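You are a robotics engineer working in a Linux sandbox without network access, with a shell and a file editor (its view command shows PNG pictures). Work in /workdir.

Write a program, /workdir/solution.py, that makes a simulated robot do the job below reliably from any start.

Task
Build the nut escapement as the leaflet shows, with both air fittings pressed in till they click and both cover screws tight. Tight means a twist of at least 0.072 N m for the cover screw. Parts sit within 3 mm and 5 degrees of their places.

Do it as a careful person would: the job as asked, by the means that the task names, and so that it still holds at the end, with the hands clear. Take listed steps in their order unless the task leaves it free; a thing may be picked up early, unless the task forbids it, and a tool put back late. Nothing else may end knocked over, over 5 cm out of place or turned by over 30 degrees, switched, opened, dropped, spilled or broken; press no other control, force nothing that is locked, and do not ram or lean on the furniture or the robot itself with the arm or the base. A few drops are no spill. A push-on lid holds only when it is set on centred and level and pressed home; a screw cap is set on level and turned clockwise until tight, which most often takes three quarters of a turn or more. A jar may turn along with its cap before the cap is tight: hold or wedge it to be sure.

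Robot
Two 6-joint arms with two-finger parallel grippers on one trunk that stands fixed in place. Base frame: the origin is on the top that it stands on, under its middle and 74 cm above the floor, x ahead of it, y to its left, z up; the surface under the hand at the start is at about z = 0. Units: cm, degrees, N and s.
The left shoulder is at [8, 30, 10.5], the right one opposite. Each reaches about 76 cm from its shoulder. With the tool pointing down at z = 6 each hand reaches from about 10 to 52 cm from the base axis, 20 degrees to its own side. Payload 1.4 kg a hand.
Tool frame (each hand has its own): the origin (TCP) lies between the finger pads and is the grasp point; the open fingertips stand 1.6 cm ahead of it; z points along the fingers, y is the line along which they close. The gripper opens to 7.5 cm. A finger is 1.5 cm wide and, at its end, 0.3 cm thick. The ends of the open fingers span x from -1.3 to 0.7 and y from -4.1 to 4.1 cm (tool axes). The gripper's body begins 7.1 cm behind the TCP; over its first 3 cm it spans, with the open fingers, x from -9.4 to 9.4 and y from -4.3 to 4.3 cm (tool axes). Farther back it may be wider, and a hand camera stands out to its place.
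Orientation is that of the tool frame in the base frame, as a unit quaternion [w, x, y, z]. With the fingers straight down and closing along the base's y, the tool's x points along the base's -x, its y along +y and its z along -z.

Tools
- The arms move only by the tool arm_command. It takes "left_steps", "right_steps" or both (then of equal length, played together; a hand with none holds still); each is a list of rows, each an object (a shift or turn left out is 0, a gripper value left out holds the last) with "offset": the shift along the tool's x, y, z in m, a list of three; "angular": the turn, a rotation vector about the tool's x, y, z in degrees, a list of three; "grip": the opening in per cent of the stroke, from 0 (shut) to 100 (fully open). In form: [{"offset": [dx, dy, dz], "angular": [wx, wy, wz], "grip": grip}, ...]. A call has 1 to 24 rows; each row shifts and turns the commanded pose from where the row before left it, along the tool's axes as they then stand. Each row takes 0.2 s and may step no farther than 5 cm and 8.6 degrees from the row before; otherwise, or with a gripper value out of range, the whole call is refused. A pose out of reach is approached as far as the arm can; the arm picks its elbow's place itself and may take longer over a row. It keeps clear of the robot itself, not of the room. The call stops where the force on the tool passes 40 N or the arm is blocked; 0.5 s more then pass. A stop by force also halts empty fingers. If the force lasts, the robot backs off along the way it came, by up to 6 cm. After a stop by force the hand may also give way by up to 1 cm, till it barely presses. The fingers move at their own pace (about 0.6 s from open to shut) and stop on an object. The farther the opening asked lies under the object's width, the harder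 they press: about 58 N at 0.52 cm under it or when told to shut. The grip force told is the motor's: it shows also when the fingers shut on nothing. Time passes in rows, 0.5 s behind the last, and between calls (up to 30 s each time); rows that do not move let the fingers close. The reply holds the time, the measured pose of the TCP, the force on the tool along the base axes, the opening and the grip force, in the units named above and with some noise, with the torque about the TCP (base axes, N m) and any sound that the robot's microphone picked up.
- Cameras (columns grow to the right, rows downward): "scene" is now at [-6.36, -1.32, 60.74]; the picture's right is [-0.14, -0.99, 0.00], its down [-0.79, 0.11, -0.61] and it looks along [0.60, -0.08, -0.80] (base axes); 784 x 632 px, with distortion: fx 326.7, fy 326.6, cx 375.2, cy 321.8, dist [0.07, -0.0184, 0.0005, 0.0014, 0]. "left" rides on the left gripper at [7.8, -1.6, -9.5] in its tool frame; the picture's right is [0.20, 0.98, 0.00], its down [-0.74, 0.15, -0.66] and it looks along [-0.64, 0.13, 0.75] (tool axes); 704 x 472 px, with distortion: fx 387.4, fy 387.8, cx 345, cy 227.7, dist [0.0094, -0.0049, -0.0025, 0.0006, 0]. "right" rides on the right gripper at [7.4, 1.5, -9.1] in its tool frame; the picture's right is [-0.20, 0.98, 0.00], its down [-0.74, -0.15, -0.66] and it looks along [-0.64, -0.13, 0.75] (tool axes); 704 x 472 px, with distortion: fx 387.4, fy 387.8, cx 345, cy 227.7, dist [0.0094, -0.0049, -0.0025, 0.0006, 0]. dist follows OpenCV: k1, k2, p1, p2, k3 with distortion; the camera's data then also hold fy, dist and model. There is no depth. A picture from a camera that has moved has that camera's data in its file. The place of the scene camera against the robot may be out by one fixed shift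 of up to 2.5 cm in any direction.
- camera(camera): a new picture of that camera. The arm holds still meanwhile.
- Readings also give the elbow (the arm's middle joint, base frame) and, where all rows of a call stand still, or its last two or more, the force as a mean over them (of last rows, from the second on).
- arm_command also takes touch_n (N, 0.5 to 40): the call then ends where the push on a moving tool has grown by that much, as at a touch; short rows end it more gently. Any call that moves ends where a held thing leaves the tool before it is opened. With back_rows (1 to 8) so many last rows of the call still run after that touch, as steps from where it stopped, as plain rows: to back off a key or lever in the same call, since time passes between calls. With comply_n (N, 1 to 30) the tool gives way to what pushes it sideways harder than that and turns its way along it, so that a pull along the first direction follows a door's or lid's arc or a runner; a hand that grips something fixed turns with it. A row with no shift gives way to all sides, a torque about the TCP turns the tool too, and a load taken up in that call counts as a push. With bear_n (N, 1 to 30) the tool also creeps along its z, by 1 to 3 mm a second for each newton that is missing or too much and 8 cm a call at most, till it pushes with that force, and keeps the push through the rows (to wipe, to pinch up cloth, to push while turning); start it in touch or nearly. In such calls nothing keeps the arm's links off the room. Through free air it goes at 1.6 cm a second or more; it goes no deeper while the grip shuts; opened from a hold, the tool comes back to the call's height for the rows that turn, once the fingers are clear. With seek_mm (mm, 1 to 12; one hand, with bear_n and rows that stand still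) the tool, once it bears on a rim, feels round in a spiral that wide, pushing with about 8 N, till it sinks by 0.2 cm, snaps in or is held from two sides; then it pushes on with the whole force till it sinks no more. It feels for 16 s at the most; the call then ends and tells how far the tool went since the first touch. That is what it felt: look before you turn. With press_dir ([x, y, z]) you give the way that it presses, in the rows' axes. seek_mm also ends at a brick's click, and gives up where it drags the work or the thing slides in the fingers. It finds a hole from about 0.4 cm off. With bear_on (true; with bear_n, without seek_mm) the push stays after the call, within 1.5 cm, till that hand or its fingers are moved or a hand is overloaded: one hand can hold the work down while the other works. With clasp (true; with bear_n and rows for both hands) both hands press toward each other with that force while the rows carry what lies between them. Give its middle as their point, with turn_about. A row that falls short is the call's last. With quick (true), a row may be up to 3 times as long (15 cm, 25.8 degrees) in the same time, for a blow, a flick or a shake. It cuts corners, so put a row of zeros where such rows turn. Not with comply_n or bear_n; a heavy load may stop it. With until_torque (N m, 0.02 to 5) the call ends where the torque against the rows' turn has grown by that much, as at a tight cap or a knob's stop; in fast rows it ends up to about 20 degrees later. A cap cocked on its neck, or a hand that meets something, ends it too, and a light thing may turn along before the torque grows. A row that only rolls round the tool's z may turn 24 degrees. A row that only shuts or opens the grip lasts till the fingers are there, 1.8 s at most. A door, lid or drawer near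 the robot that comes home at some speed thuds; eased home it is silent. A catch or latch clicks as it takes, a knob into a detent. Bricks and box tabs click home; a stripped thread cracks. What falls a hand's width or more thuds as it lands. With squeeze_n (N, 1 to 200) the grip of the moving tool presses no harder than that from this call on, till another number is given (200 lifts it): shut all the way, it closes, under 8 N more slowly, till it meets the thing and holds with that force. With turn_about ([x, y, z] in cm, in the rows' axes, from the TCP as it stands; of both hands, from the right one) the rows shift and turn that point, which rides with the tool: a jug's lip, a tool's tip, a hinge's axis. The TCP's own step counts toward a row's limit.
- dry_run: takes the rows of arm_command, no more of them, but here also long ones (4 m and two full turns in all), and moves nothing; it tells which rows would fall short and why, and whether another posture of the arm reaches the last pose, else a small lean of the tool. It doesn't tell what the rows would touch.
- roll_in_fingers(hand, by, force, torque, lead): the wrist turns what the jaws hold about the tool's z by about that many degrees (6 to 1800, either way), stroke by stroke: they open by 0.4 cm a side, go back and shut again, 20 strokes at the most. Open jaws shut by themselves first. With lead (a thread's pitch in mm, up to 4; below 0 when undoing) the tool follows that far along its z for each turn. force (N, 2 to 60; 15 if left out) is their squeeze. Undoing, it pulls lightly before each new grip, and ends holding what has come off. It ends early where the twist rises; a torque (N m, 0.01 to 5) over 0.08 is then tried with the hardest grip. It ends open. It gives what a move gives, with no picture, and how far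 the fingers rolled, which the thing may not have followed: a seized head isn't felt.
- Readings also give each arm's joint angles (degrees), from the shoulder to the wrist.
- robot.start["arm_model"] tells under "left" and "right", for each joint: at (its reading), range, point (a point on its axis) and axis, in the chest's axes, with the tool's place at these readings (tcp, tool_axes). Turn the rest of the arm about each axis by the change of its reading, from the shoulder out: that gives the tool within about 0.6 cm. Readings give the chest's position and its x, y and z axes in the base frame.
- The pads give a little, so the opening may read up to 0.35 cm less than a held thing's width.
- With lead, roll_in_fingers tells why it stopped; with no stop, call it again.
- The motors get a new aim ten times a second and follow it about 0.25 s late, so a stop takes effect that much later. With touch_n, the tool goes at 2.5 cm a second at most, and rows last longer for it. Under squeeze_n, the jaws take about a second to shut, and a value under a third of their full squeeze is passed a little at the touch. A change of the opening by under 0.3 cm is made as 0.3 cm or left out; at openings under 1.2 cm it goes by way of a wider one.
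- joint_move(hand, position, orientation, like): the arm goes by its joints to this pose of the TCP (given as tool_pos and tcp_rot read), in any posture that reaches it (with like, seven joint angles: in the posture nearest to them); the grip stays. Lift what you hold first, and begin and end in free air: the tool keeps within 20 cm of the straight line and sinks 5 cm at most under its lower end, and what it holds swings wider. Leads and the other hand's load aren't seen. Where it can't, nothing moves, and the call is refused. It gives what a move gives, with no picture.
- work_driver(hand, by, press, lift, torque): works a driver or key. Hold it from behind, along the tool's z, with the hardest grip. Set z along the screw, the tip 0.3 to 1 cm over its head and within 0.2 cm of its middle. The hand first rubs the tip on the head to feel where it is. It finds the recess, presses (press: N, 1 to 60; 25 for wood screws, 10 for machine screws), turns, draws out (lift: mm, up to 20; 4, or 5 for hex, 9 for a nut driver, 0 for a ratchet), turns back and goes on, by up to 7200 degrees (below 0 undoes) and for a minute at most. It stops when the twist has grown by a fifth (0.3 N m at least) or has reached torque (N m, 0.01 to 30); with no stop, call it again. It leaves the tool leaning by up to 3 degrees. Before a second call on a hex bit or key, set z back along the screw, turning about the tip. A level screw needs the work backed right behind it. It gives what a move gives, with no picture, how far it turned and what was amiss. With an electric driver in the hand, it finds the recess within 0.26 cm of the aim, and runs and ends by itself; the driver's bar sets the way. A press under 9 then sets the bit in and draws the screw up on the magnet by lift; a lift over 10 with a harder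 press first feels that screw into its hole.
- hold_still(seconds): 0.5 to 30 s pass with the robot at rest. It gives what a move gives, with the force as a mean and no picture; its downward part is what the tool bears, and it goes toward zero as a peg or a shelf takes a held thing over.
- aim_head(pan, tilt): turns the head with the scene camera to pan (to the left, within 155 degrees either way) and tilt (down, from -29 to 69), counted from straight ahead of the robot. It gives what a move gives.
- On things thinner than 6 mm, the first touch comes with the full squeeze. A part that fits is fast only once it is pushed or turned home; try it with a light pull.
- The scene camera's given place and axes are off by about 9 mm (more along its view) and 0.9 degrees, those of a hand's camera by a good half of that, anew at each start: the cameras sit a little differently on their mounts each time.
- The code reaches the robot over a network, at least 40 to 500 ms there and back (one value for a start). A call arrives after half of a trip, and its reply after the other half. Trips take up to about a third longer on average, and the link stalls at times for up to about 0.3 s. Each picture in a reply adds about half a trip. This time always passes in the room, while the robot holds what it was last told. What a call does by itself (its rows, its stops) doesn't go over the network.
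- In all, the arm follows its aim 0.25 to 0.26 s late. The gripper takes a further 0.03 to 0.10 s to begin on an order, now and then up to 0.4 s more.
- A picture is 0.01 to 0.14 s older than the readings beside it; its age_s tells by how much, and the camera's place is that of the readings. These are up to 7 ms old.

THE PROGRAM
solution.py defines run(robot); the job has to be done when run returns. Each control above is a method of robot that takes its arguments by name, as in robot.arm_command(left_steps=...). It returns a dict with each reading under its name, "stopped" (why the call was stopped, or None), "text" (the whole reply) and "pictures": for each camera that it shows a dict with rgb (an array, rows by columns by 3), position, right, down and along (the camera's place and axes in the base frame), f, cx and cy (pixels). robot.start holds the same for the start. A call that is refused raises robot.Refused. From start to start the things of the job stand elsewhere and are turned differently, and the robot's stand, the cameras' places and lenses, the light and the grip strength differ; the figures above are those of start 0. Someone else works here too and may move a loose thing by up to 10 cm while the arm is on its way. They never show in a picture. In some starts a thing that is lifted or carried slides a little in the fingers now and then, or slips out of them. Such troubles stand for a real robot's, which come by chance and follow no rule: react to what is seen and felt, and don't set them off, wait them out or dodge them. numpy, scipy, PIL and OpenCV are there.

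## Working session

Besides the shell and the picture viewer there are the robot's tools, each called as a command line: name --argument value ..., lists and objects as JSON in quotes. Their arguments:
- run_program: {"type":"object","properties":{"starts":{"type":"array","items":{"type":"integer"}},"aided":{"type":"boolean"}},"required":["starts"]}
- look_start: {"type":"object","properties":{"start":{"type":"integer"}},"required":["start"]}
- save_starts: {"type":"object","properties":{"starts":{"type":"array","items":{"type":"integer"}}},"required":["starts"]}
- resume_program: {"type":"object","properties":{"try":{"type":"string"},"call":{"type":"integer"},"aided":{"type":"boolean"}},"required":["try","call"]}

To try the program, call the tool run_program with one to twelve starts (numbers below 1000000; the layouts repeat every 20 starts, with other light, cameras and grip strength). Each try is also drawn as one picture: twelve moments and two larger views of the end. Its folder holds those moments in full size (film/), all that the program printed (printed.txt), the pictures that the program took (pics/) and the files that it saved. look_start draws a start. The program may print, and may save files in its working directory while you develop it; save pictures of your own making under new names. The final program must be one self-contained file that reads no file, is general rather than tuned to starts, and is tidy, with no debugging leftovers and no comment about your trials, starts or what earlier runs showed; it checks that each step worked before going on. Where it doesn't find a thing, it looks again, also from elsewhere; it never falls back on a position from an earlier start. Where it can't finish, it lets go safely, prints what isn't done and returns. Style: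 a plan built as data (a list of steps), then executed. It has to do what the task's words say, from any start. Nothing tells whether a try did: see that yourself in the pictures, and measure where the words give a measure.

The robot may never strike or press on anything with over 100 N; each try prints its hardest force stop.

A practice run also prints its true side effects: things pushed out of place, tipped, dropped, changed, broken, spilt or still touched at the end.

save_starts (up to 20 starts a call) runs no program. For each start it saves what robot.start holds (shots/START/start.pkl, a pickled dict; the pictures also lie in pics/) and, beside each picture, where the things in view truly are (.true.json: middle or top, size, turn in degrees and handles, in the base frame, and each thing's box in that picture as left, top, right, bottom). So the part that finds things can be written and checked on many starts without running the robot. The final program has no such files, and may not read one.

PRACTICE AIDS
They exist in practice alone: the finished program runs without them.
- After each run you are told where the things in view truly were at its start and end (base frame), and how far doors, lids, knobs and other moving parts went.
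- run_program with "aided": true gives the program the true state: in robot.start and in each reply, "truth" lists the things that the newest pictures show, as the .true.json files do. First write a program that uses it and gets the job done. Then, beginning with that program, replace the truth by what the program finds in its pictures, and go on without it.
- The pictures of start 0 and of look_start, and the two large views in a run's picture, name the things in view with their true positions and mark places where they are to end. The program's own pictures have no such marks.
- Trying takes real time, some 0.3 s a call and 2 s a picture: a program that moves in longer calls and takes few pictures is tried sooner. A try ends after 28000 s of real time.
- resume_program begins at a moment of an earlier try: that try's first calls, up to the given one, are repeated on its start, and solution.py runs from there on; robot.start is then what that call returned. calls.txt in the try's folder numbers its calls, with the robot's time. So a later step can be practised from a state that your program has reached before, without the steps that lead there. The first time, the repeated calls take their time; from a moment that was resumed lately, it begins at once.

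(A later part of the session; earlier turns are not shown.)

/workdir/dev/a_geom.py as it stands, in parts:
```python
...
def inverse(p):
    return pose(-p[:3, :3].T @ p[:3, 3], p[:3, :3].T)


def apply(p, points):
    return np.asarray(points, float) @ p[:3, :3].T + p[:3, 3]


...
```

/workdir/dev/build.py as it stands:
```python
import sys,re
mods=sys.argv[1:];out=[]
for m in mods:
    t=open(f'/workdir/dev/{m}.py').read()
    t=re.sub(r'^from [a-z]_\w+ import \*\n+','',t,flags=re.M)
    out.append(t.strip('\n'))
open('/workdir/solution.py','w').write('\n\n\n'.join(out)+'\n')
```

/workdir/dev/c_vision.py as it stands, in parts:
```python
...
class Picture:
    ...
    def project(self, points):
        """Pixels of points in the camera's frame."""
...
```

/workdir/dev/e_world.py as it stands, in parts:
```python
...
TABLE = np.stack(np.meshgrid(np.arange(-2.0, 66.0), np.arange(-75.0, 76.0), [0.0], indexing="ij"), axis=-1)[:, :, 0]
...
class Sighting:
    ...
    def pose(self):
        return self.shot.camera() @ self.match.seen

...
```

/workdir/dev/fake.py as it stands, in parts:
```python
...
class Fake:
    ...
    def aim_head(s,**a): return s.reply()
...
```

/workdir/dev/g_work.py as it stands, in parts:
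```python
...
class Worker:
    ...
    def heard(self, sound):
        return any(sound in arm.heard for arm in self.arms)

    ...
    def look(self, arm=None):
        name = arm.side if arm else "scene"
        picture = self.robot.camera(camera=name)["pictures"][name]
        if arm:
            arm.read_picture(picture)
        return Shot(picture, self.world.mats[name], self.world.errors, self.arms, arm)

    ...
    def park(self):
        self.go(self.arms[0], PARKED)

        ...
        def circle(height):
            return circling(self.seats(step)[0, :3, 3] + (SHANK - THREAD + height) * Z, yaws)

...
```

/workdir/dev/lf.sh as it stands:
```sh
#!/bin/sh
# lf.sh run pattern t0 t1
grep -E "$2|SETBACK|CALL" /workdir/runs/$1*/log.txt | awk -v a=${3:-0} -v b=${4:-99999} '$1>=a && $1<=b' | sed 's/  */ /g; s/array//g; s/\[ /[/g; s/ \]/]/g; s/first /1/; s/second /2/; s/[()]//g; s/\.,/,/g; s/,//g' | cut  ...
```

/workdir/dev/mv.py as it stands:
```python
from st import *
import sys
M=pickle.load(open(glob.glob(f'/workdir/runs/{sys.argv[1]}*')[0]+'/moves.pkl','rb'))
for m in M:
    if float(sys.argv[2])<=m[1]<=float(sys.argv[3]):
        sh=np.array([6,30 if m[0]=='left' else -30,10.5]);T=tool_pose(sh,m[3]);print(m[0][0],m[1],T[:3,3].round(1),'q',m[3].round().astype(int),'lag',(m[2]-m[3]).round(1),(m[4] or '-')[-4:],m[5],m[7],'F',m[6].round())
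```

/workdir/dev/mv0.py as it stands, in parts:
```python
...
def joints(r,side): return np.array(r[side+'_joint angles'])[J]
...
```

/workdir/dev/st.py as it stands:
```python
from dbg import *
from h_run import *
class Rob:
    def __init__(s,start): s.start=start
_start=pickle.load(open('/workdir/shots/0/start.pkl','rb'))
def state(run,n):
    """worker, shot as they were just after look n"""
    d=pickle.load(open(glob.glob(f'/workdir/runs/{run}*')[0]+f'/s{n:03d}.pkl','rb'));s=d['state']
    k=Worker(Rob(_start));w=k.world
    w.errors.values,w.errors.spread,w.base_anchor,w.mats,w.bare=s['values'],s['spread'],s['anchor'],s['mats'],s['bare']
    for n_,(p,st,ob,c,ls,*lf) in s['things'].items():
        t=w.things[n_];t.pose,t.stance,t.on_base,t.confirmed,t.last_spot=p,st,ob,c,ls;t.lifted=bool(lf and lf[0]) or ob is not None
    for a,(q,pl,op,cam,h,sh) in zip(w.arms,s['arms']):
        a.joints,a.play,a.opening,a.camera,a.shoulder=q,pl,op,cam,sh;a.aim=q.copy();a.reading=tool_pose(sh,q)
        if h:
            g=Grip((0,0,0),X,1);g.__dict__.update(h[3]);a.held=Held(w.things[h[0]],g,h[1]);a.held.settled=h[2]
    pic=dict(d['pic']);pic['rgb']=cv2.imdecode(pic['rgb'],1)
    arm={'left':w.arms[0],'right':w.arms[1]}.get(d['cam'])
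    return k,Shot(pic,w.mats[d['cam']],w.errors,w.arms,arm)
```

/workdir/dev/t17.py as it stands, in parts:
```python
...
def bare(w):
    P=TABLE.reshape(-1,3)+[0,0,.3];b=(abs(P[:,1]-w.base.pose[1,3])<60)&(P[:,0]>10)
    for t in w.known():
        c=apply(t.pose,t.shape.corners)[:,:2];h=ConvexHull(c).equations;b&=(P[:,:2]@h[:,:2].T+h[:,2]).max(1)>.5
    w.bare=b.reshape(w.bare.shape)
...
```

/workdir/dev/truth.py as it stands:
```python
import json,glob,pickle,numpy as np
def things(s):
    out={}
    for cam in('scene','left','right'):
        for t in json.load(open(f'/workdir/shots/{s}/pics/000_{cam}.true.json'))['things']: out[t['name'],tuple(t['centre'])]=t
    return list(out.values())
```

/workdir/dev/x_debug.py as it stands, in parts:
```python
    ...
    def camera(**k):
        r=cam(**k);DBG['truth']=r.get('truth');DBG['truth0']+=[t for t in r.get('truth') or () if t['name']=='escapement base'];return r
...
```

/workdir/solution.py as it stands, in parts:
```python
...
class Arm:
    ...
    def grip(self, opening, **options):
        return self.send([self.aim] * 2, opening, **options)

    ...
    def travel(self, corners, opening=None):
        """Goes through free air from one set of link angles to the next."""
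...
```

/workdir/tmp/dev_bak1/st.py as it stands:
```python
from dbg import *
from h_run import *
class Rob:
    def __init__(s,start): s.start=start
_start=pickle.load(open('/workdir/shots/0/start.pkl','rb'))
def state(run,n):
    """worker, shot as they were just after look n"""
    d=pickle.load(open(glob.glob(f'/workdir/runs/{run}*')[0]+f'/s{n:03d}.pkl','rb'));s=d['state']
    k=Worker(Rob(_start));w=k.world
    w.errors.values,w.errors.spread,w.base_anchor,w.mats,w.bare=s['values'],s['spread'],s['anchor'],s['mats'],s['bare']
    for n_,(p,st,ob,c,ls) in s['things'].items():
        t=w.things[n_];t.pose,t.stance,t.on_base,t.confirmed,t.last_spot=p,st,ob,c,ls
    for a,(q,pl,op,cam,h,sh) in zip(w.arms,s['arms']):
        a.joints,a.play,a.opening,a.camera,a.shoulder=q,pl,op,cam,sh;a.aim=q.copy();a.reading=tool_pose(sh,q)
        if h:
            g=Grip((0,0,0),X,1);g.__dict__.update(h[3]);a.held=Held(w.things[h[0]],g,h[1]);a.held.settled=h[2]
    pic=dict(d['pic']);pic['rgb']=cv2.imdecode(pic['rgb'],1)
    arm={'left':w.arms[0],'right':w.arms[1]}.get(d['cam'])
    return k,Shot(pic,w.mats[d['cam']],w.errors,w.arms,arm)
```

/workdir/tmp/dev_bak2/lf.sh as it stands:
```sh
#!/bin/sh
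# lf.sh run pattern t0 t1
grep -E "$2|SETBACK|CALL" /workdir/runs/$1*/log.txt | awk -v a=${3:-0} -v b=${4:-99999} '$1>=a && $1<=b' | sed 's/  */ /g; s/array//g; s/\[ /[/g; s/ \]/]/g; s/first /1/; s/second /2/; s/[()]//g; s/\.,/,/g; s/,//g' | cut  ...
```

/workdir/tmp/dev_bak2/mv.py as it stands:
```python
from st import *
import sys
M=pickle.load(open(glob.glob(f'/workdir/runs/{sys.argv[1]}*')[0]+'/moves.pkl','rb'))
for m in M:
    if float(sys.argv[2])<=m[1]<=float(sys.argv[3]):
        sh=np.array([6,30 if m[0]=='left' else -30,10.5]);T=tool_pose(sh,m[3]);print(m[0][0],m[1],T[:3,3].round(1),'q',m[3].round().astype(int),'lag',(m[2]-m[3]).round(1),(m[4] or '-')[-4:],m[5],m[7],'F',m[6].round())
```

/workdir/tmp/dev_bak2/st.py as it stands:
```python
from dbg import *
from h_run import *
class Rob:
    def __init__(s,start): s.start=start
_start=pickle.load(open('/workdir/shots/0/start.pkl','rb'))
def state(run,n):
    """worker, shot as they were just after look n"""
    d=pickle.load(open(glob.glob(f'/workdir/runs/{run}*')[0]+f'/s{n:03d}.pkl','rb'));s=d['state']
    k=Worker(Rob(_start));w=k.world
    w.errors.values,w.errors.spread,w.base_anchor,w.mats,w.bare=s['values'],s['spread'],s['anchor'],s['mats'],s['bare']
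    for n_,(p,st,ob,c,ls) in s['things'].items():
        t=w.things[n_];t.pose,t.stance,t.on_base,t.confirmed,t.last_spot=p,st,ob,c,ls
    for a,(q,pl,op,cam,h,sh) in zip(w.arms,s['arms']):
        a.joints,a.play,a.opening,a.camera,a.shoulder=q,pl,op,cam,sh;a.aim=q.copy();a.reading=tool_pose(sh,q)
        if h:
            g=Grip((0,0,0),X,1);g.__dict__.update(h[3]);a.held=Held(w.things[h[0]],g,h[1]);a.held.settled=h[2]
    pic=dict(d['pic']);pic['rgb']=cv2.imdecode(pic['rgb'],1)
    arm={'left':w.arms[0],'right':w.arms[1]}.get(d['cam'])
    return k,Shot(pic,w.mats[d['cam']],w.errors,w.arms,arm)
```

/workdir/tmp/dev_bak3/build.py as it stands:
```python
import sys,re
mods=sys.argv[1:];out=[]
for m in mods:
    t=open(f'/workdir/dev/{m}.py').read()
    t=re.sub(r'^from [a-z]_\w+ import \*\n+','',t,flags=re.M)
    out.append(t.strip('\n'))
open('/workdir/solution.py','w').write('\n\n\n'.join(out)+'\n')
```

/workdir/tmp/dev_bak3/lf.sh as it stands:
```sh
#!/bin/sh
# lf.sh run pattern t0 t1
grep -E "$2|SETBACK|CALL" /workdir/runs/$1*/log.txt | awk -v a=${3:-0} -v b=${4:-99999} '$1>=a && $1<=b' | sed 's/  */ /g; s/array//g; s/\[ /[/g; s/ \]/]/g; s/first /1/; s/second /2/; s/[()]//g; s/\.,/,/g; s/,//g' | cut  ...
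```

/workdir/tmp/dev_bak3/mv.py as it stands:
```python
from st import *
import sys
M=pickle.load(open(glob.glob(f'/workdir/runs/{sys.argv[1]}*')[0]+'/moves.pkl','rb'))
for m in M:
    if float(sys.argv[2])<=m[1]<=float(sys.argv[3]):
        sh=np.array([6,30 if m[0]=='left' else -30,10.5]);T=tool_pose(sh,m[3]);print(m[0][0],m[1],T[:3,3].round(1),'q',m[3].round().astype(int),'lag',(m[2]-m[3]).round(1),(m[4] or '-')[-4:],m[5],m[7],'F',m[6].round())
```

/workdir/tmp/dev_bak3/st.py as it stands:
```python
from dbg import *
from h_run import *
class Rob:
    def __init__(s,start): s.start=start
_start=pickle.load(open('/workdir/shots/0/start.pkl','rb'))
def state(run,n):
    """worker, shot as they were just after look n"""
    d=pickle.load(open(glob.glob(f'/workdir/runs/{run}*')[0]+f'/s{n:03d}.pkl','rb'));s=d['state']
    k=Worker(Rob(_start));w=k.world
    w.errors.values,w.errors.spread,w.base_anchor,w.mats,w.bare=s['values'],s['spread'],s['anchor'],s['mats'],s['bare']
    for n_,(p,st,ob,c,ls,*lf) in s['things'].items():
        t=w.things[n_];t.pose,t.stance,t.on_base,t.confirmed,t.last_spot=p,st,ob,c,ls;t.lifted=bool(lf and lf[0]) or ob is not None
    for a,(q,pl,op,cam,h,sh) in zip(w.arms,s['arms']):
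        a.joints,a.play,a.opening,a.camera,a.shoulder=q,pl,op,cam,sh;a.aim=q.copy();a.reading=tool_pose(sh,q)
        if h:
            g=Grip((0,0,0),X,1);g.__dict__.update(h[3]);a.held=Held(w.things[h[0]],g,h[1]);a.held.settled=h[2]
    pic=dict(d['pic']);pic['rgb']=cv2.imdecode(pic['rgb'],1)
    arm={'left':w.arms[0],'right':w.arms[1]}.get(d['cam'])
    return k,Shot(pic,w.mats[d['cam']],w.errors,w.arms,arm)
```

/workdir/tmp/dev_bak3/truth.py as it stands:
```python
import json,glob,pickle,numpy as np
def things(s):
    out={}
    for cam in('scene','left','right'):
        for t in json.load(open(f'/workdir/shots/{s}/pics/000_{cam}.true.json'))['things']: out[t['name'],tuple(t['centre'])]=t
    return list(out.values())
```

```bash
cd /workdir/dev; for r in 56 51; do t=$(grep -m1 "get where" ../runs/027_start$r/log.txt | awk '{print int($1)}'); sh lf.sh 027_start$r "." $((t-22)) $((t+25)) 150 | grep -v seen | head -16; python3 mv.py 027_start$r $((t-12)) $((t+1)) | cut -c1-150; done; sh lf.sh 027_start56 "." 617 640 150 | head -20
```

```text
 132.3 #13 trim True 1 [0.05 -0.04 0. -0.21 -0.04 -0.1]
 134.6 #13 closed True 4.78 4.8
 134.6 #13 SET_DOWN
 146.1 #13 CALL arm_command None | ['the left forearm leant on something up to 19 N']
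 146.9 #13 CALL joint_move None | ['the left forearm leant on something up to 20 N']
 148.3 #13 CALL arm_command None | ['the left forearm leant on something up to 22 N']
 150.3 #13 CALL arm_command None | ['the left forearm leant on something up to 29 N']
 151.1 #13 CALL joint_move None | ['the left forearm leant on something up to 31 N']
 152.7 #13 CALL arm_command None | ['the left forearm leant on something up to 29 N']
 152.7 #13 SETBACK the left arm doesn't get where it should
 152.7 #13 RECOVER
 154.3 #13 CALL arm_command None | ['the left forearm leant on something up to 29 N']
 155.3 #13 CALL arm_command None | ['the left forearm leant on something up to 11 N']
 155.3 #13 better_hold [44. 51. 0.]
 155.3 #13 SET_DOWN
 156.7 #13 CALL arm_command None | ['the left forearm leant on something up to 14 N']
l 142.9 [38.9 28.9 11. ] q [ 11  21  87  77  14 -52] lag [ 38.1   9.5  -9.3  -9.1  13.4 -39.7] late 24 4.78 F [-6. -1. -6.]
l 146.1 [42.2 50.4 10.4] q [ 44  29  80  71  23 -91] lag [ 5.   1.5 -2.3 -3.   4.3 -0.8] late 13 4.78 F [ -3. -14.  -5.]
l 146.9 [42.  50.5 10.3] q [ 44  29  80  71  22 -91] lag [0. 0. 0. 0. 0. 0.] late 0 4.78 F [ 0. -9. -4.]
l 148.3 [42.1 50.3 10.5] q [ 44  29  80  71  23 -91] lag [ 5.   1.5 -1.3 -4.4  4.2 -0.5] late 4 4.78 F [ -1. -10.  -3.]
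l 150.3 [43.5 51.5  8.6] q [ 44  28  87  58  24 -91] lag [ 4.9  5.3  1.8 -2.8  3.9  0.3] late 7 4.78 F [  1. -10.   4.]
l 151.1 [43.5 51.4  8.4] q [ 44  28  87  58  23 -91] lag [0. 0. 0. 0. 0. 0.] late 0 4.78 F [ 0. -1. -2.]
l 152.7 [43.6 51.7  7.9] q [ 44  28  88  56  24 -91] lag [ 4.8  6.1  1.6 -1.7  4.  -0.5] late 5 4.78 F [ -2. -12.   4.]
 721.5 #57 trim False 3 [-0.18 -0.08 0.54 -0.28 -0.09 0.19] bias [0.15 0.36 0.69 -0.33 0. 0.08] fr [0.31 1.27 0.72 0.73 0.76 0.69]
 727.7 #57 trim False 4 [0.06 -0.08 -0.38 1.09 -0.66 -0.43] bias [-0.06 0.41 0.68 -0.97 -0.05 0.04] fr [0.38 1.26 0.79 0.82 0.81 0.74]
 730.0 #57 closed True 2.6 2.7
 730.0 #57 SET_DOWN
 739.6 #57 SETBACK the left arm refused a move
 742.3 #57 SETBACK the left arm doesn't get where it should
 742.3 #57 RECOVER
 743.4 #57 better_hold [18.46 -8.28 0.52]
 743.4 #57 SET_DOWN
 748.1 #58 held 1fitting [0. -0. -0. 0. 0. 0.] sup 0.82 n 90 open 2.6 true err [0.07 0.03 -0.31] tilt 87.9/88
 751.6 #58 height -0.13 off [0.12 -0.12 -0.2 0.44 -0.29 0.35] lag [-0.27 1.35 0.44 -0.23 0.55 0.52] F [1.2 0.2 1.1]
 751.6 #58 LET_GO
 756.9 #58 SWEEP
l 730.0 [ 14.  -22.6   3. ] q [-67  57  55  62  33 -93] lag [-0.5  0.8  0.7 -1.3 -1.2 -0.6] - 2 2.6 F [ 2. -1.  4.]
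l 731.6 [ 14.4 -22.4   5.7] q [-67  56  49  68  33 -93] lag [ 0.3 -1.8 -0.3  0.3 -0.7  0.5] ting 5 2.6 F [ 1.  0. -2.]
l 732.7 [ 14.6 -22.3  10.7] q [-67  52  46  72  33 -93] lag [ 0.1 -1.2  0.4 -0.2  0.9  0.3] ting 2 2.6 F [-2. -0. -2.]
l 738.2 [ 19.5 -15.4   9.5] q [-83  50  44  80 -16  51] lag [ -4.3   0.8   5.1  -3.7 -14.5  42.4] ting 24 2.6 F [-1.  5.  0.]
l 739.6 [ 20.5 -17.    9.5] q [-85  52  44  80 -23  75] lag [-2.2 -1.1  4.9 -3.8 -7.2 18.6] ting 7 2.6 F [ 1. -6.  2.]
l 740.6 [ 20.6 -17.1   9.5] q [-85  52  44  80 -23  76] lag [ -2.3   2.   15.3 -14.7  -6.9  17.7] ting 6 2.6 F [-1. -5.  2.]
l 741.5 [ 20.7 -17.    9.5] q [-85  51  44  80 -23  76] lag [0. 0. 0. 0. 0. 0.] ting 0 2.6 F [1. 0. 0.]
l 742.3 [ 20.6 -17.1   9.5] q [-85  52  44  80 -23  76] lag [ -2.3   2.1  15.2 -15.6  -8.   18.4] ting 6 2.6 F [ 0. -2.  0.]
 617.6 #55 base [-0.07 0.05 0.04 0.04 0.12 0.09] sup 0.80 in 0.96 out 0.94 vis 0.25 n 158 sd [0.014 0.008 0.016]
 617.6 #55 SITS 1fitting True [-0.04 0.01 0. 0. -0.06 -6.91] sup 0.90
 617.6 #55 SWEEP
 620.0 #56 seen driver [42.7 -4.34 1.55] yaw -94 tilt 0 sup 0.65 in 0.67 out 0.98 vis 0.58 
 620.0 #56 seen holder [40.24 -25.27 1.28] yaw 96 tilt 0 sup 0.91 in 0.94 out 0.94 vis 1.00 
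 620.0 #56 seen 2fitting [37.58 -13.41 0.53] yaw -55 tilt 88 sup 0.84 in 0.92 out 0.99 vis 1.00 
 620.0 #56 SWEEP
 620.0 #56 plan 2fitting 'right' [0.  0.  1.9] 'tilt 40' [24 -1 138 3 -9 -10.] True None
 626.2 #56 CLOSE_ON
 627.9 #57 forget 2fitting
 627.9 #57 closed False 3.81 1.28
 633.3 #58 seen driver [42.94 -4.42 1.4] yaw -91 tilt 4 sup 0.66 in 0.70 out 0.98 vis 0.60 loose
 633.3 #58 seen holder [40.26 -25.34 1.29] yaw 96 tilt 0 sup 0.92 in 0.94 out 0.95 vis 1.00 
 633.3 #58 seen 2fitting [38.57 -5.78 0.55] yaw -6 tilt 88 sup 0.84 in 0.90 out 0.98 vis 0.62 
 633.3 #58 SWEEP
 637.0 #59 seen driver [42.93 -4.29 1.55] yaw -96 tilt 0 sup 0.61 in 0.80 out 0.96 vis 0.95 
 637.0 #59 seen stand [32.56 -26.15 1.18] yaw -90 tilt 0 sup 0.93 in 0.97 out 0.99 vis 1.00 
 637.0 #59 seen sensor [26.81 -18.02 2.51] yaw 20 tilt 0 sup 0.90 in 0.52 out 0.99 vis 0.94 
 637.0 #59 seen 2fitting [38.51 -5.72 0.55] yaw -6 tilt 88 sup 0.79 in 0.78 out 0.98 vis 1.00 
 637.0 #59 SWEEP
```

```bash
cd /workdir/dev; grep -l "leant" ../runs/02[5-7]_*/log.txt; grep -h "CALL" ../runs/02[5-7]_*/log.txt | grep -v "snap" | sed -E 's/^.*CALL //; s/[0-9.]+/N/g' | sort | uniq -c | sort -rn | head; cat > t65.py <<'E'
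from st import *
ims=[]
for r in ('56','58','45','51'):
  k,sh=state('027_start'+r,11);w=k.world
  ys=TABLE[0,w.bare.sum(axis=0)>10,1];print(r,w.base.pose[:2,3],ys.min(),ys.max())
  im=sh.picture.rgb[:,:,::-1].copy()
  for y in range(-80,90,10):
    for x in range(0,80,10):
      u=sh.picture.project(apply(inverse(sh.camera()),[x,y,0.]));cv2.circle(im,tuple(u.round().astype(int).tolist()),2,(0,255,255) if y%50 else (0,0,255),-1)
  ims.append(im)
cv2.imwrite('/workdir/tmp/a.png',cv2.resize(np.vstack([np.hstack(ims[:2]),np.hstack(ims[2:])]),None,fx=.85,fy=.85,interpolation=cv2.INTER_AREA))
E
python3 t65.py
```

```text
../runs/025_start44/log.txt
../runs/027_start56/log.txt
../runs/027_start57/log.txt
     10 arm_command None | ['the left forearm leant on something, up to N N']
      5 arm_command stopped in row N (left hand): the force on the tool passed its limit at N N (the readings are from after the stop); the commanded pose is now the measured one | []
      4 arm_command stopped in row N (left hand): the arm was blocked; the commanded pose is now the measured one | []
      2 joint_move None | ['the left forearm leant on something, up to N N']
      2 arm_command stopped in row N (right hand): the held thing left the tool; the commanded pose is now the measured one | []
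      2 arm_command stopped in row N (left hand): the held thing left the tool; the commanded pose is now the measured one | []
      2 arm_command None | ['the right forearm leant on something, up to N N']
      1 arm_command None | ['heard: thud']
56 [27.4  -2.51] -69.0 65.0
58 [32.16 22.42] -48.0 75.0
45 [33.35 -7.73] -75.0 61.0
51 [26.81 12.52] -52.0 75.0
```

View /workdir/tmp/a.png

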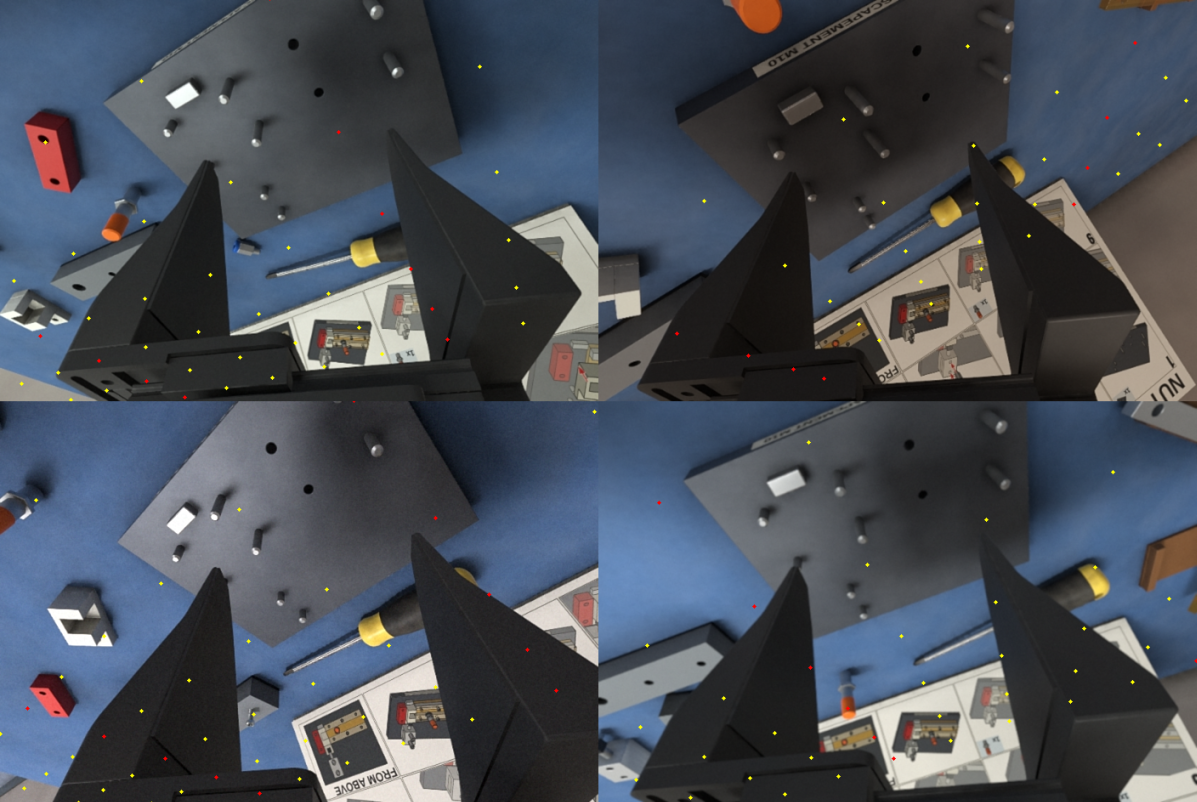

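```bash
cd /workdir/dev; sed -i "s/+r,11)/+r,5)/; s/ys=TABLE.*$//; s/('56','58','45','51')/('56','57')/; s/np.vstack(\[np.hstack(ims\[:2\]),np.hstack(ims\[2:\])\])/np.hstack(ims)/" t65.py; sed -i 's/w=k.world$/w=k.world/' t65.py; python3 t65.py; grep -B3 -A1 "leant" ../runs/027_start57/log.txt ../runs/025_start44/log.txt | sed 's/  */ /g' | cut -c9-190
```

```text
027_start57/log.txt- 83.0 #12 seen plate [21.36 29.31 1.59] yaw 82 tilt 0 sup 0.95 in 0.92 out 0.95 vis 0.65 
027_start57/log.txt- 83.0 #12 seen second rail [27.75 28.46 1.68] yaw 82 tilt 0 sup 0.95 in 0.84 out 0.92 vis 0.92 
027_start57/log.txt- 83.0 #12 forget plate rest
027_start57/log.txt: 92.5 #12 CALL arm_command None | ['the left forearm leant on something, up to 5 N']
027_start57/log.txt- 92.5 #13 seen sensor [ 32.81 -13.77 2.54] yaw 16 tilt 0 sup 0.85 in 0.77 out 0.99 vis 0.73 

025_start44/log.txt- 59.1 #11 seen second fitting [ 30.84 -27.24 0.54] yaw 110 tilt 88 sup 0.86 in 0.73 out 0.97 vis 1.00 
025_start44/log.txt- 59.1 #11 SWEEP
025_start44/log.txt- 83.8 #12 forget plate rest
025_start44/log.txt: 96.3 #12 CALL arm_command None | ['the right forearm leant on something, up to 10 N']
025_start44/log.txt- 96.3 #13 forget plate rest
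025_start44/log.txt: 105.7 #13 CALL arm_command None | ['the right forearm leant on something, up to 10 N']
025_start44/log.txt- 115.9 #14 seen shuttle [ 20.1 -11.9 1.4] yaw -146 tilt 0 sup 0.82 in 0.97 out 0.99 vis 0.84 

025_start44/log.txt- 771.3 #64 seen second fitting [ 11.31 -35.1 0.56] yaw -6 tilt 88 sup 0.71 in 0.77 out 0.99 vis 0.44 
025_start44/log.txt- 771.3 #64 SWEEP
025_start44/log.txt- 771.3 #64 plan second fitting None True None
025_start44/log.txt: 777.4 #64 CALL arm_command None | ['the left forearm leant on something, up to 6 N']
025_start44/log.txt- 777.4 #65 forget second fitting
```

View /workdir/tmp/a.png

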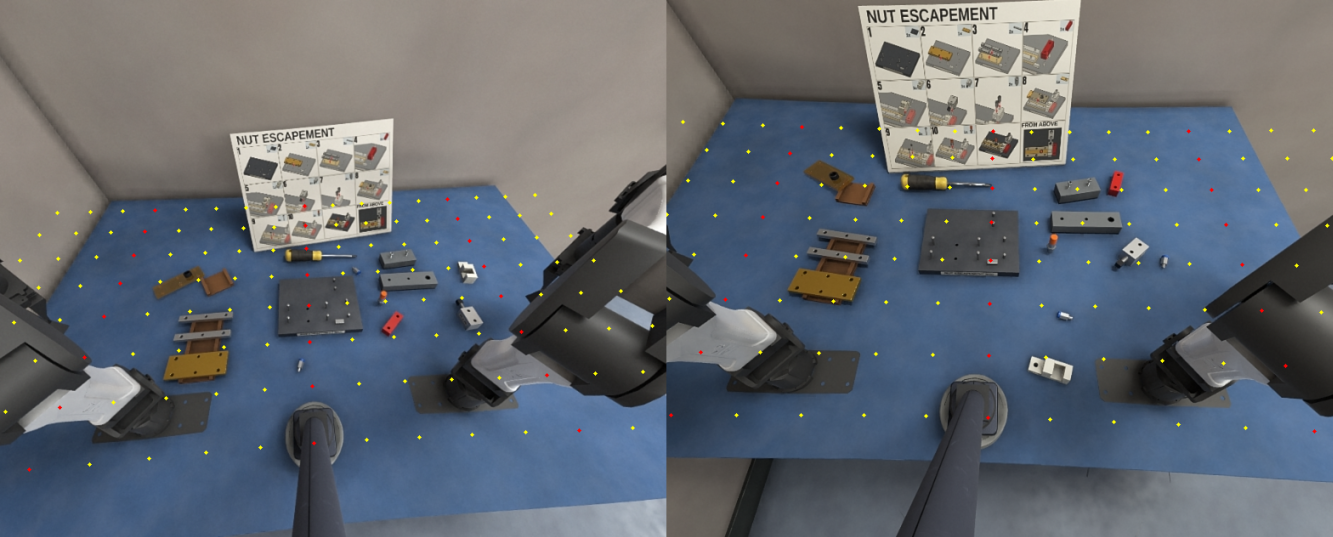

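```bash
cd /workdir/dev; python3 mv.py 027_start57 84 93 | cut -c1-150; echo;  python3 mv.py 025_start44 85 106 | cut -c1-150; echo; python3 mv.py 025_start44 771 778 | cut -c1-150; grep -m3 "seen leaflet" ../runs/025_start44/log.txt ../runs/027_start57/log.txt | cut -c1-130;  sh lf.sh 027_start57 "seen" 60 93 100
```

```text
l 91.4 [ 16.9 -12.5  16.8] q [-75  33  52  76   2   3] lag [-10.    6.   -7.8  -1.2  -0.7  -7.1] - 24 7.49 F [-2.  6. -4.]
l 92.5 [ 11.7 -15.1  16.6] q [-82  36  48  76   2  -1] lag [-3.1  2.8 -3.4 -0.9 -0.4 -2.7] - 3 7.49 F [-2.  9. -4.]

l 88.7 [20.  48.  14.1] q [ 52 -21 118  60   0   0] lag [-0.6 -0.3  1.1 -1.3  0.3 -0.9] - 7 7.5 F [0. 2. 2.]
r 94.5 [23.7  6.7 17.2] q [65 27 60 76  1 -2] lag [ 19.5   9.1 -11.    3.6   0.6   0.2] - 24 7.47 F [-3. -7. -5.]
r 96.3 [12.9 11.5 16.6] q [81 33 51 81  1 -2] lag [ 3.2  2.8 -2.5 -0.7  0.5  0.2] - 5 7.47 F [  2. -11.  -5.]
r 105.7 [ 29.3 -43.1  16.1] q [-29 -10 106  64   1   1] lag [-23.  -10.3  13.1  -5.2  -1.1  -0.2] - 24 7.47 F [3. 0. 3.]

l 771.3 [ 28.4 -22.6   8.3] q [-63  54  40  55  20  23] lag [-0.1  1.8 -2.5 -0.   0.6  0.5] - 5 7.5 F [-6.  9. -2.]
l 777.4 [  9.  -13.6  13.1] q [-85  22  78  54   2   0] lag [-1.7 -1.5  0.9 -0.2 -0.8 -0.9] - 9 7.5 F [ 3. -5.  2.]
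../runs/025_start44/log.txt:  13.3 #5   seen leaflet [64.85 15.32 13.47] yaw -87 tilt 0 sup 0.96 in 0.94 out 0.64 vis 1.00 
../runs/025_start44/log.txt:  59.1 #11   seen leaflet [64.95 14.26 13.46] yaw -86 tilt 0 sup 0.96 in 0.94 out 0.64 vis 1.00 
../runs/027_start57/log.txt:  11.0 #5   seen leaflet [64.45  4.34 13.43] yaw -85 tilt 0 sup 0.96 in 0.93 out 0.55 vis 0.87 
../runs/027_start57/log.txt:  53.4 #11   seen leaflet [64.61  3.58 13.43] yaw -84 tilt 0 sup 0.96 in 0.93 out 0.55 vis 0.88 
../runs/027_start57/log.txt:1777.8 #116   seen leaflet [64.45  3.87 13.42] yaw -84 tilt 0 sup 0.96 in 0.93 out 0.55 vis 0.88 
 83.0 #12 seen plate [21.36 29.31 1.59] yaw 82 tilt 0 sup 0.95 in 0.92 out 0.95 vis 0.65 
 83.0 #12 seen 2rail [27.75 28.46 1.68] yaw 82 tilt 0 sup 0.95 in 0.84 out 0.92 vis 0.92 
 92.5 #12 CALL arm_command None | ['the left forearm leant on something up to 5 N']
 92.5 #13 seen sensor [32.81 -13.77 2.54] yaw 16 tilt 0 sup 0.85 in 0.77 out 0.99 vis 0.73 
```

```bash
cd /workdir/dev; cat b.sh; cat > p_lean.py <<'E'
from g_work import *
def run(robot):
    k=Worker(robot);L,R=k.arms
    k.park()
    robot.aim_head(pan=0,tilt=69)
    def rep(a,tag):
        ex=[l for l in a.heard.split('\n') if 'leant' in l];a.heard=''
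        print(tag,a.joints.round(),(a.aim-a.joints).round(1)[:3],a.force,ex[-1:] )
    for base in ((33,51,81),(22,78,54)):
      R.travel([np.array([60,*base,1,-2.])]);rep(R,'r')
      for q1 in (72,76,80,83,86,89):
        R.travel([np.array([q1,*base,1,-2.])]);R.grip(7.5);rep(R,'r')
        if q1 in(80,86): k.look()
      R.travel([np.array([60,*base,1,-2.])])
    k.park()
E
python3 build.py a_geom b_shape c_vision d_arm e_world f_plan g_work p_lean; tail -3 ../solution.py
```

```text
cd /workdir/dev; python3 build.py a_geom b_shape c_vision d_arm e_world f_plan g_work h_run x_debug "$@"; cd /workdir/tmp; python3 -c "
import sys;sys.path.insert(0,'..');import solution"
        if q1 in(80,86): k.look()
      R.travel([np.array([60,*base,1,-2.])])
    k.park()
```

run_program --starts '[44]' --aided true

```text
start 44: the program ran to its end; ended at 70 s after 44 calls; force stops 0; side effects: none; picture: runs/028_start44/film.png
truly, at the start (base frame, cm): brass wear plate middle [21.6, 37.4, 1.6], turned -121.0 degrees; track rail middle [27.1, 34.0, 1.7], turned -121.0 degrees; track rail middle [31.1, 31.6, 1.7], turned -121.0 degrees; amber cover middle [51.3, 41.4, 0.9], turned -172.0 degrees; white shuttle middle [17.9, -11.9, 1.4], turned -147.0 degrees; red guide middle [17.9, 2.2, 0.9], turned -156.0 degrees; air cylinder middle [35.5, -27.6, 1.4], turned 104.0 degrees; orange sensor middle [29.2, -4.7, 2.6], turned 155.0 degrees; air fitting middle [34.1, -5.3, 0.6], turned -75.0 degrees; air fitting middle [28.4, -27.5, 0.6], turned -142.0 degrees; cover screw middle [45.9, -8.5, 2.4], turned -77.0 degrees; cover screw middle [46.9, -12.8, 2.4], turned -77.0 degrees; cover rest middle [44.5, 34.6, 0.6], turned -96.0 degrees; bench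 screwdriver middle [47.2, 17.8, 1.5], turned -86.0 degrees; plate rest middle [25.4, 35.0, 0.6], turned -121.0 degrees; fitting stand middle [37.6, -12.7, 1.2], turned -86.0 degrees
truly, at the end (base frame, cm): brass wear plate middle [21.6, 37.4, 1.6], turned -121.0 degrees; track rail middle [27.1, 34.0, 1.7], turned -121.0 degrees; track rail middle [31.1, 31.6, 1.7], turned -121.0 degrees; amber cover middle [51.3, 41.4, 0.9], turned -172.0 degrees; white shuttle middle [17.9, -11.9, 1.4], turned -147.0 degrees; red guide middle [17.9, 2.2, 0.9], turned -156.0 degrees; air cylinder middle [35.5, -27.6, 1.4], turned 104.0 degrees; orange sensor middle [29.2, -4.7, 2.6], turned 155.0 degrees; air fitting middle [34.1, -5.3, 0.6], turned -75.0 degrees; air fitting middle [28.4, -27.5, 0.6], turned -142.0 degrees; cover screw middle [45.9, -8.5, 2.4], turned -77.0 degrees; cover screw middle [46.9, -12.8, 2.4], turned -77.0 degrees; plate rest middle [25.4, 35.0, 0.6], turned -121.0 degrees; cover rest middle [44.5, 34.6, 0.6], turned -96.0 degrees; escapement base middle [32.8, 12.2, 2.2], turned -90.0 degrees; fitting stand middle [37.6, -12.7, 1.2], turned -86.0 degrees
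r [60. 32. 52. 80. -1. -4.] [ 0.1  1.5 -1.8] [-3.6 -6.6 -4.9] []
r [72. 33. 51. 81.  0. -3.] [ 0.1  1.7 -1.9] [-2.4 -5.7 -4.3] []
r [76. 32. 52. 81.  1. -2.] [ 0.3  2.1 -2.5] [-1.3 -6.8 -3.5] []
r [80. 33. 50. 81.  1. -2.] [-0.   1.6 -1.5] [-0.8 -8.5 -5.1] []
r [81. 33. 51. 81.  1. -2.] [2.3 2.  0.6] [ 3.  -0.9  2.6] ['the right forearm leant on something, up to 7 N']
r [81. 33. 51. 81.  1. -2.] [ 0.  0. -0.] [ 3.9 -4.2 -0.5] ['the right forearm leant on something, up to 10 N']
r [81. 32. 52. 81.  1. -2.] [-0.  0. -0.] [5.  0.4 2.3] ['the right forearm leant on something, up to 9 N']
r [61. 22. 78. 55.  1. -2.] [ 0.2 -1.3  0.8] [3.5 5.  1.9] ['the right forearm leant on something, up to 9 N']
r [73. 21. 78. 54.  1. -2.] [-0.2 -0.5 -1. ] [-0.5 -2.7 -2.9] []
r [77. 22. 78. 55.  1. -2.] [-0.3  0.9  0.6] [-0.7 -2.1  0.4] []
r [80. 22. 78. 54.  1. -2.] [-0.2 -0.7 -1. ] [-0.7 -3.6 -2. ] []
r [83. 22. 78. 54.  1. -2.] [-0.1  1.3  0.5] [0.6 0.9 2.7] []
r [85. 22. 78. 55.  1. -2.] [ 1.   0.9 -1.1] [ 2.4 -8.  -4.1] ['the right forearm leant on something, up to 6 N']
r [85. 22. 78. 55.  1. -2.] [ 3.6 -0.1 -0.2] [ 5.8 -1.3 -0.6] ['the left forearm leant on something, up to 10 N']
```

```bash
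cd /workdir/runs/028_start44; ls pics film | head -40; python3 -c "
import cv2,glob,numpy as np
f=sorted(glob.glob('pics/*scene.png'));print(f)
cv2.imwrite('/workdir/tmp/a.png',np.hstack([cv2.imread(x) for x in (f[-3],f[-1])]))"
```

```text
film:
00_0s.png
01_6s.png
02_18s.png
03_23s.png
04_31s.png
05_32s.png
06_44s.png
07_49s.png
08_56s.png
09_56s.png
10_68s.png
11_70s.png

pics:
000_left.json
000_left.png
000_right.json
000_right.png
000_scene.json
000_scene.png
017_scene.json
017_scene.png
024_scene.json
024_scene.png
041_scene.json
041_scene.png
047_scene.json
047_scene.png
['pics/000_scene.png', 'pics/017_scene.png', 'pics/024_scene.png', 'pics/041_scene.png', 'pics/047_scene.png']
```

View /workdir/tmp/a.png

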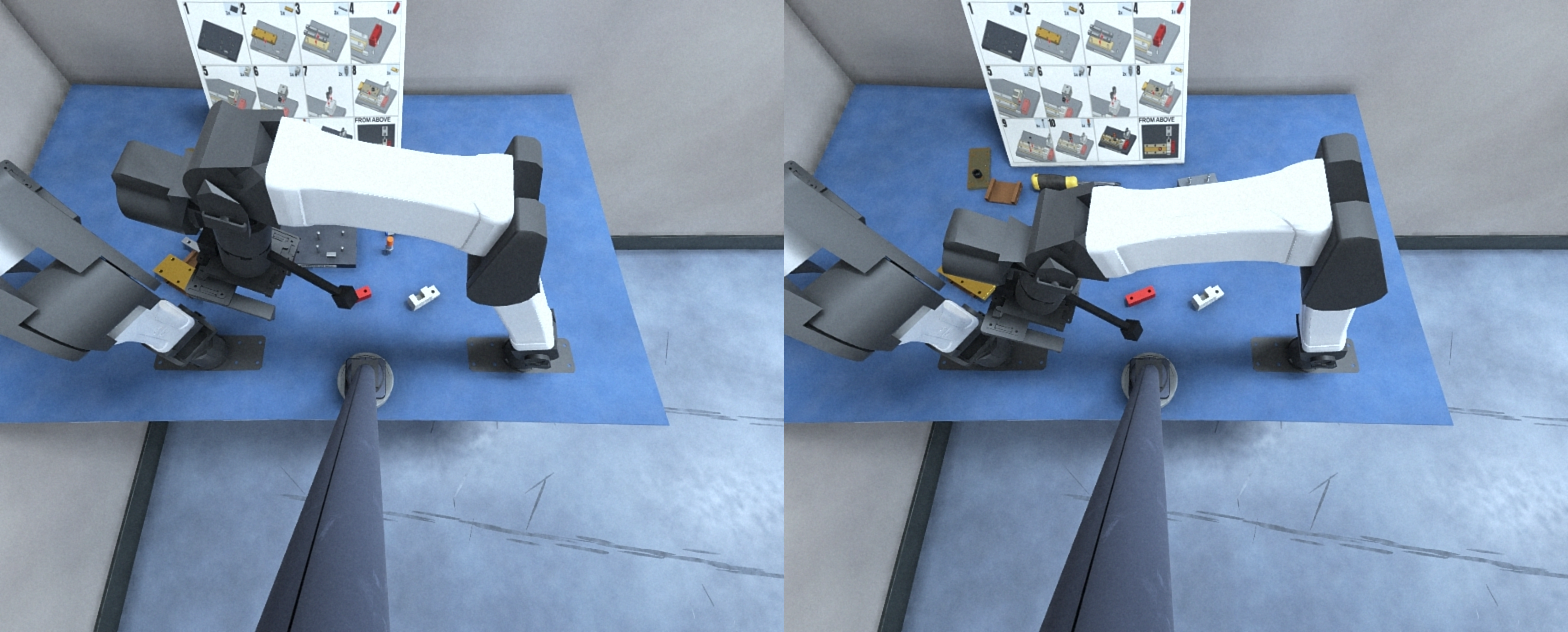

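```bash
cd /workdir/dev; cat t53.py t54.py | head -50; for d in ../runs/02[57]_*; do awk '/SWEEP/{exit} /seen/' $d/log.txt; done | grep -v leaflet | sed -E 's/.*seen ([a-z ]*) \[.*sup ([0-9.]+) in ([0-9.]+) out ([0-9.]+) vis ([0-9.]+).*/\2 \1 \3 \4 \5/' | sort -n | head -16 | tr '\n' ';'
```

```text
# replay the looks up to the plate step with the new world; list sightings with truth
from st import *
from truth import things
from mock import tname
import sys,re
out=[]
for run in sys.argv[1].split(','):
    d=glob.glob(f'/workdir/runs/025_start{run}')[0];T=things(int(run)%20);L=open(d+'/log.txt').read()
    ns=sorted({int(m) for m in re.findall(r'#(\d+)   seen (?!leaf)',L)});last=int(re.search(r'#(\d+) (CLOSE_ON|SETBACK)',L).group(1))
    sc=[n for n in range(1,12) if pickle.load(open(d+f'/s{n:03d}.pkl','rb'))['cam']=='scene'][-1]
    k0,sh0=state('025_start'+run,sc);k1,_=state('025_start'+run,ns[0]+1);w=k1.world
    for t in w.known(w.base): t.pose=None
    sh0.errors=w.errors;oa=w.accept;acc=[];w.accept=lambda t,s:(acc.append((t,s)),oa(t,s))
    w.find(sh0,w.missing());print(run,'scene missing',[t.name for t in w.missing()])
    for n in range(ns[0]+1,last+1):
        k,sh=state('025_start'+run,n)
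        if sh.arm and n in ns:
            w.errors.values,w.errors.spread=k.world.errors.values,k.world.errors.spread;sh.errors=sh.arm.errors=w.errors
            w.review(sh,None)
    print(run,'then missing',[t.name for t in w.missing()])
    for t,s in acc:
        c=apply(s.pose,t.shape.middle);e=min([norm((c-x['centre'])[:2]) for x in T if x['name']==tname(t.name)] or [-1])
        out.append((run,0,bool(s.shot.arm),t.name.split()[-1],e,s.view.scale(s.match.seen),s.match.support,s.inner,s.outer,s.palest,s.match.in_sight,s.view.borrowed(s.match.seen),s.stance is None,c))
pickle.dump(out,open(f'/workdir/tmp/s53_{sys.argv[1][:2]}.pkl','wb'))
import pickle,numpy as np
np.set_printoptions(suppress=True,precision=2,linewidth=200)
o=sum([pickle.load(open(f'/workdir/tmp/s53_{k}.pkl','rb')) for k in(40,52)],[])
print(len(o))
for r in o:
    if r[4]>2.5 or r[4]<0: print('FALSE' if r[4]>0 else '?',r[0],r[2:4],np.array(r[4:12]),r[12],r[13].round())
for nm in('fitting','sensor','cylinder','cover'):
  for arm in(False,True):
    a=np.array([(r[5],r[9]) for r in o if r[3]==nm and r[2]==arm and 0<=r[4]<2.5 and r[5]<11])
    if len(a): print(nm,arm,len(a),np.sort(a[:,1])[:8])
0.64 cover 0.63 0.98 1.00;0.65 cover 0.63 0.98 1.00;0.68 cover 0.62 0.96 1.00;0.69 cover 0.60 0.97 1.00;0.69 cover 0.68 0.98 1.00;0.69 cover 0.69 0.99 1.00;0.70 cover 0.62 0.99 1.00;0.70 second rail 0.61 0.84 0.94;0.71 cover 0.63 0.99 1.00;0.71 cover 0.64 0.97 1.00;0.71 cover 0.69 0.97 1.00;0.72 cover 0.63 0.97 1.00;0.74 first rail 0.64 0.94 0.76;0.75 cover 0.50 0.97 1.00;0.75 cover 0.50 0.97 1.00;0.75 cover 0.70 0.97 1.00;
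```

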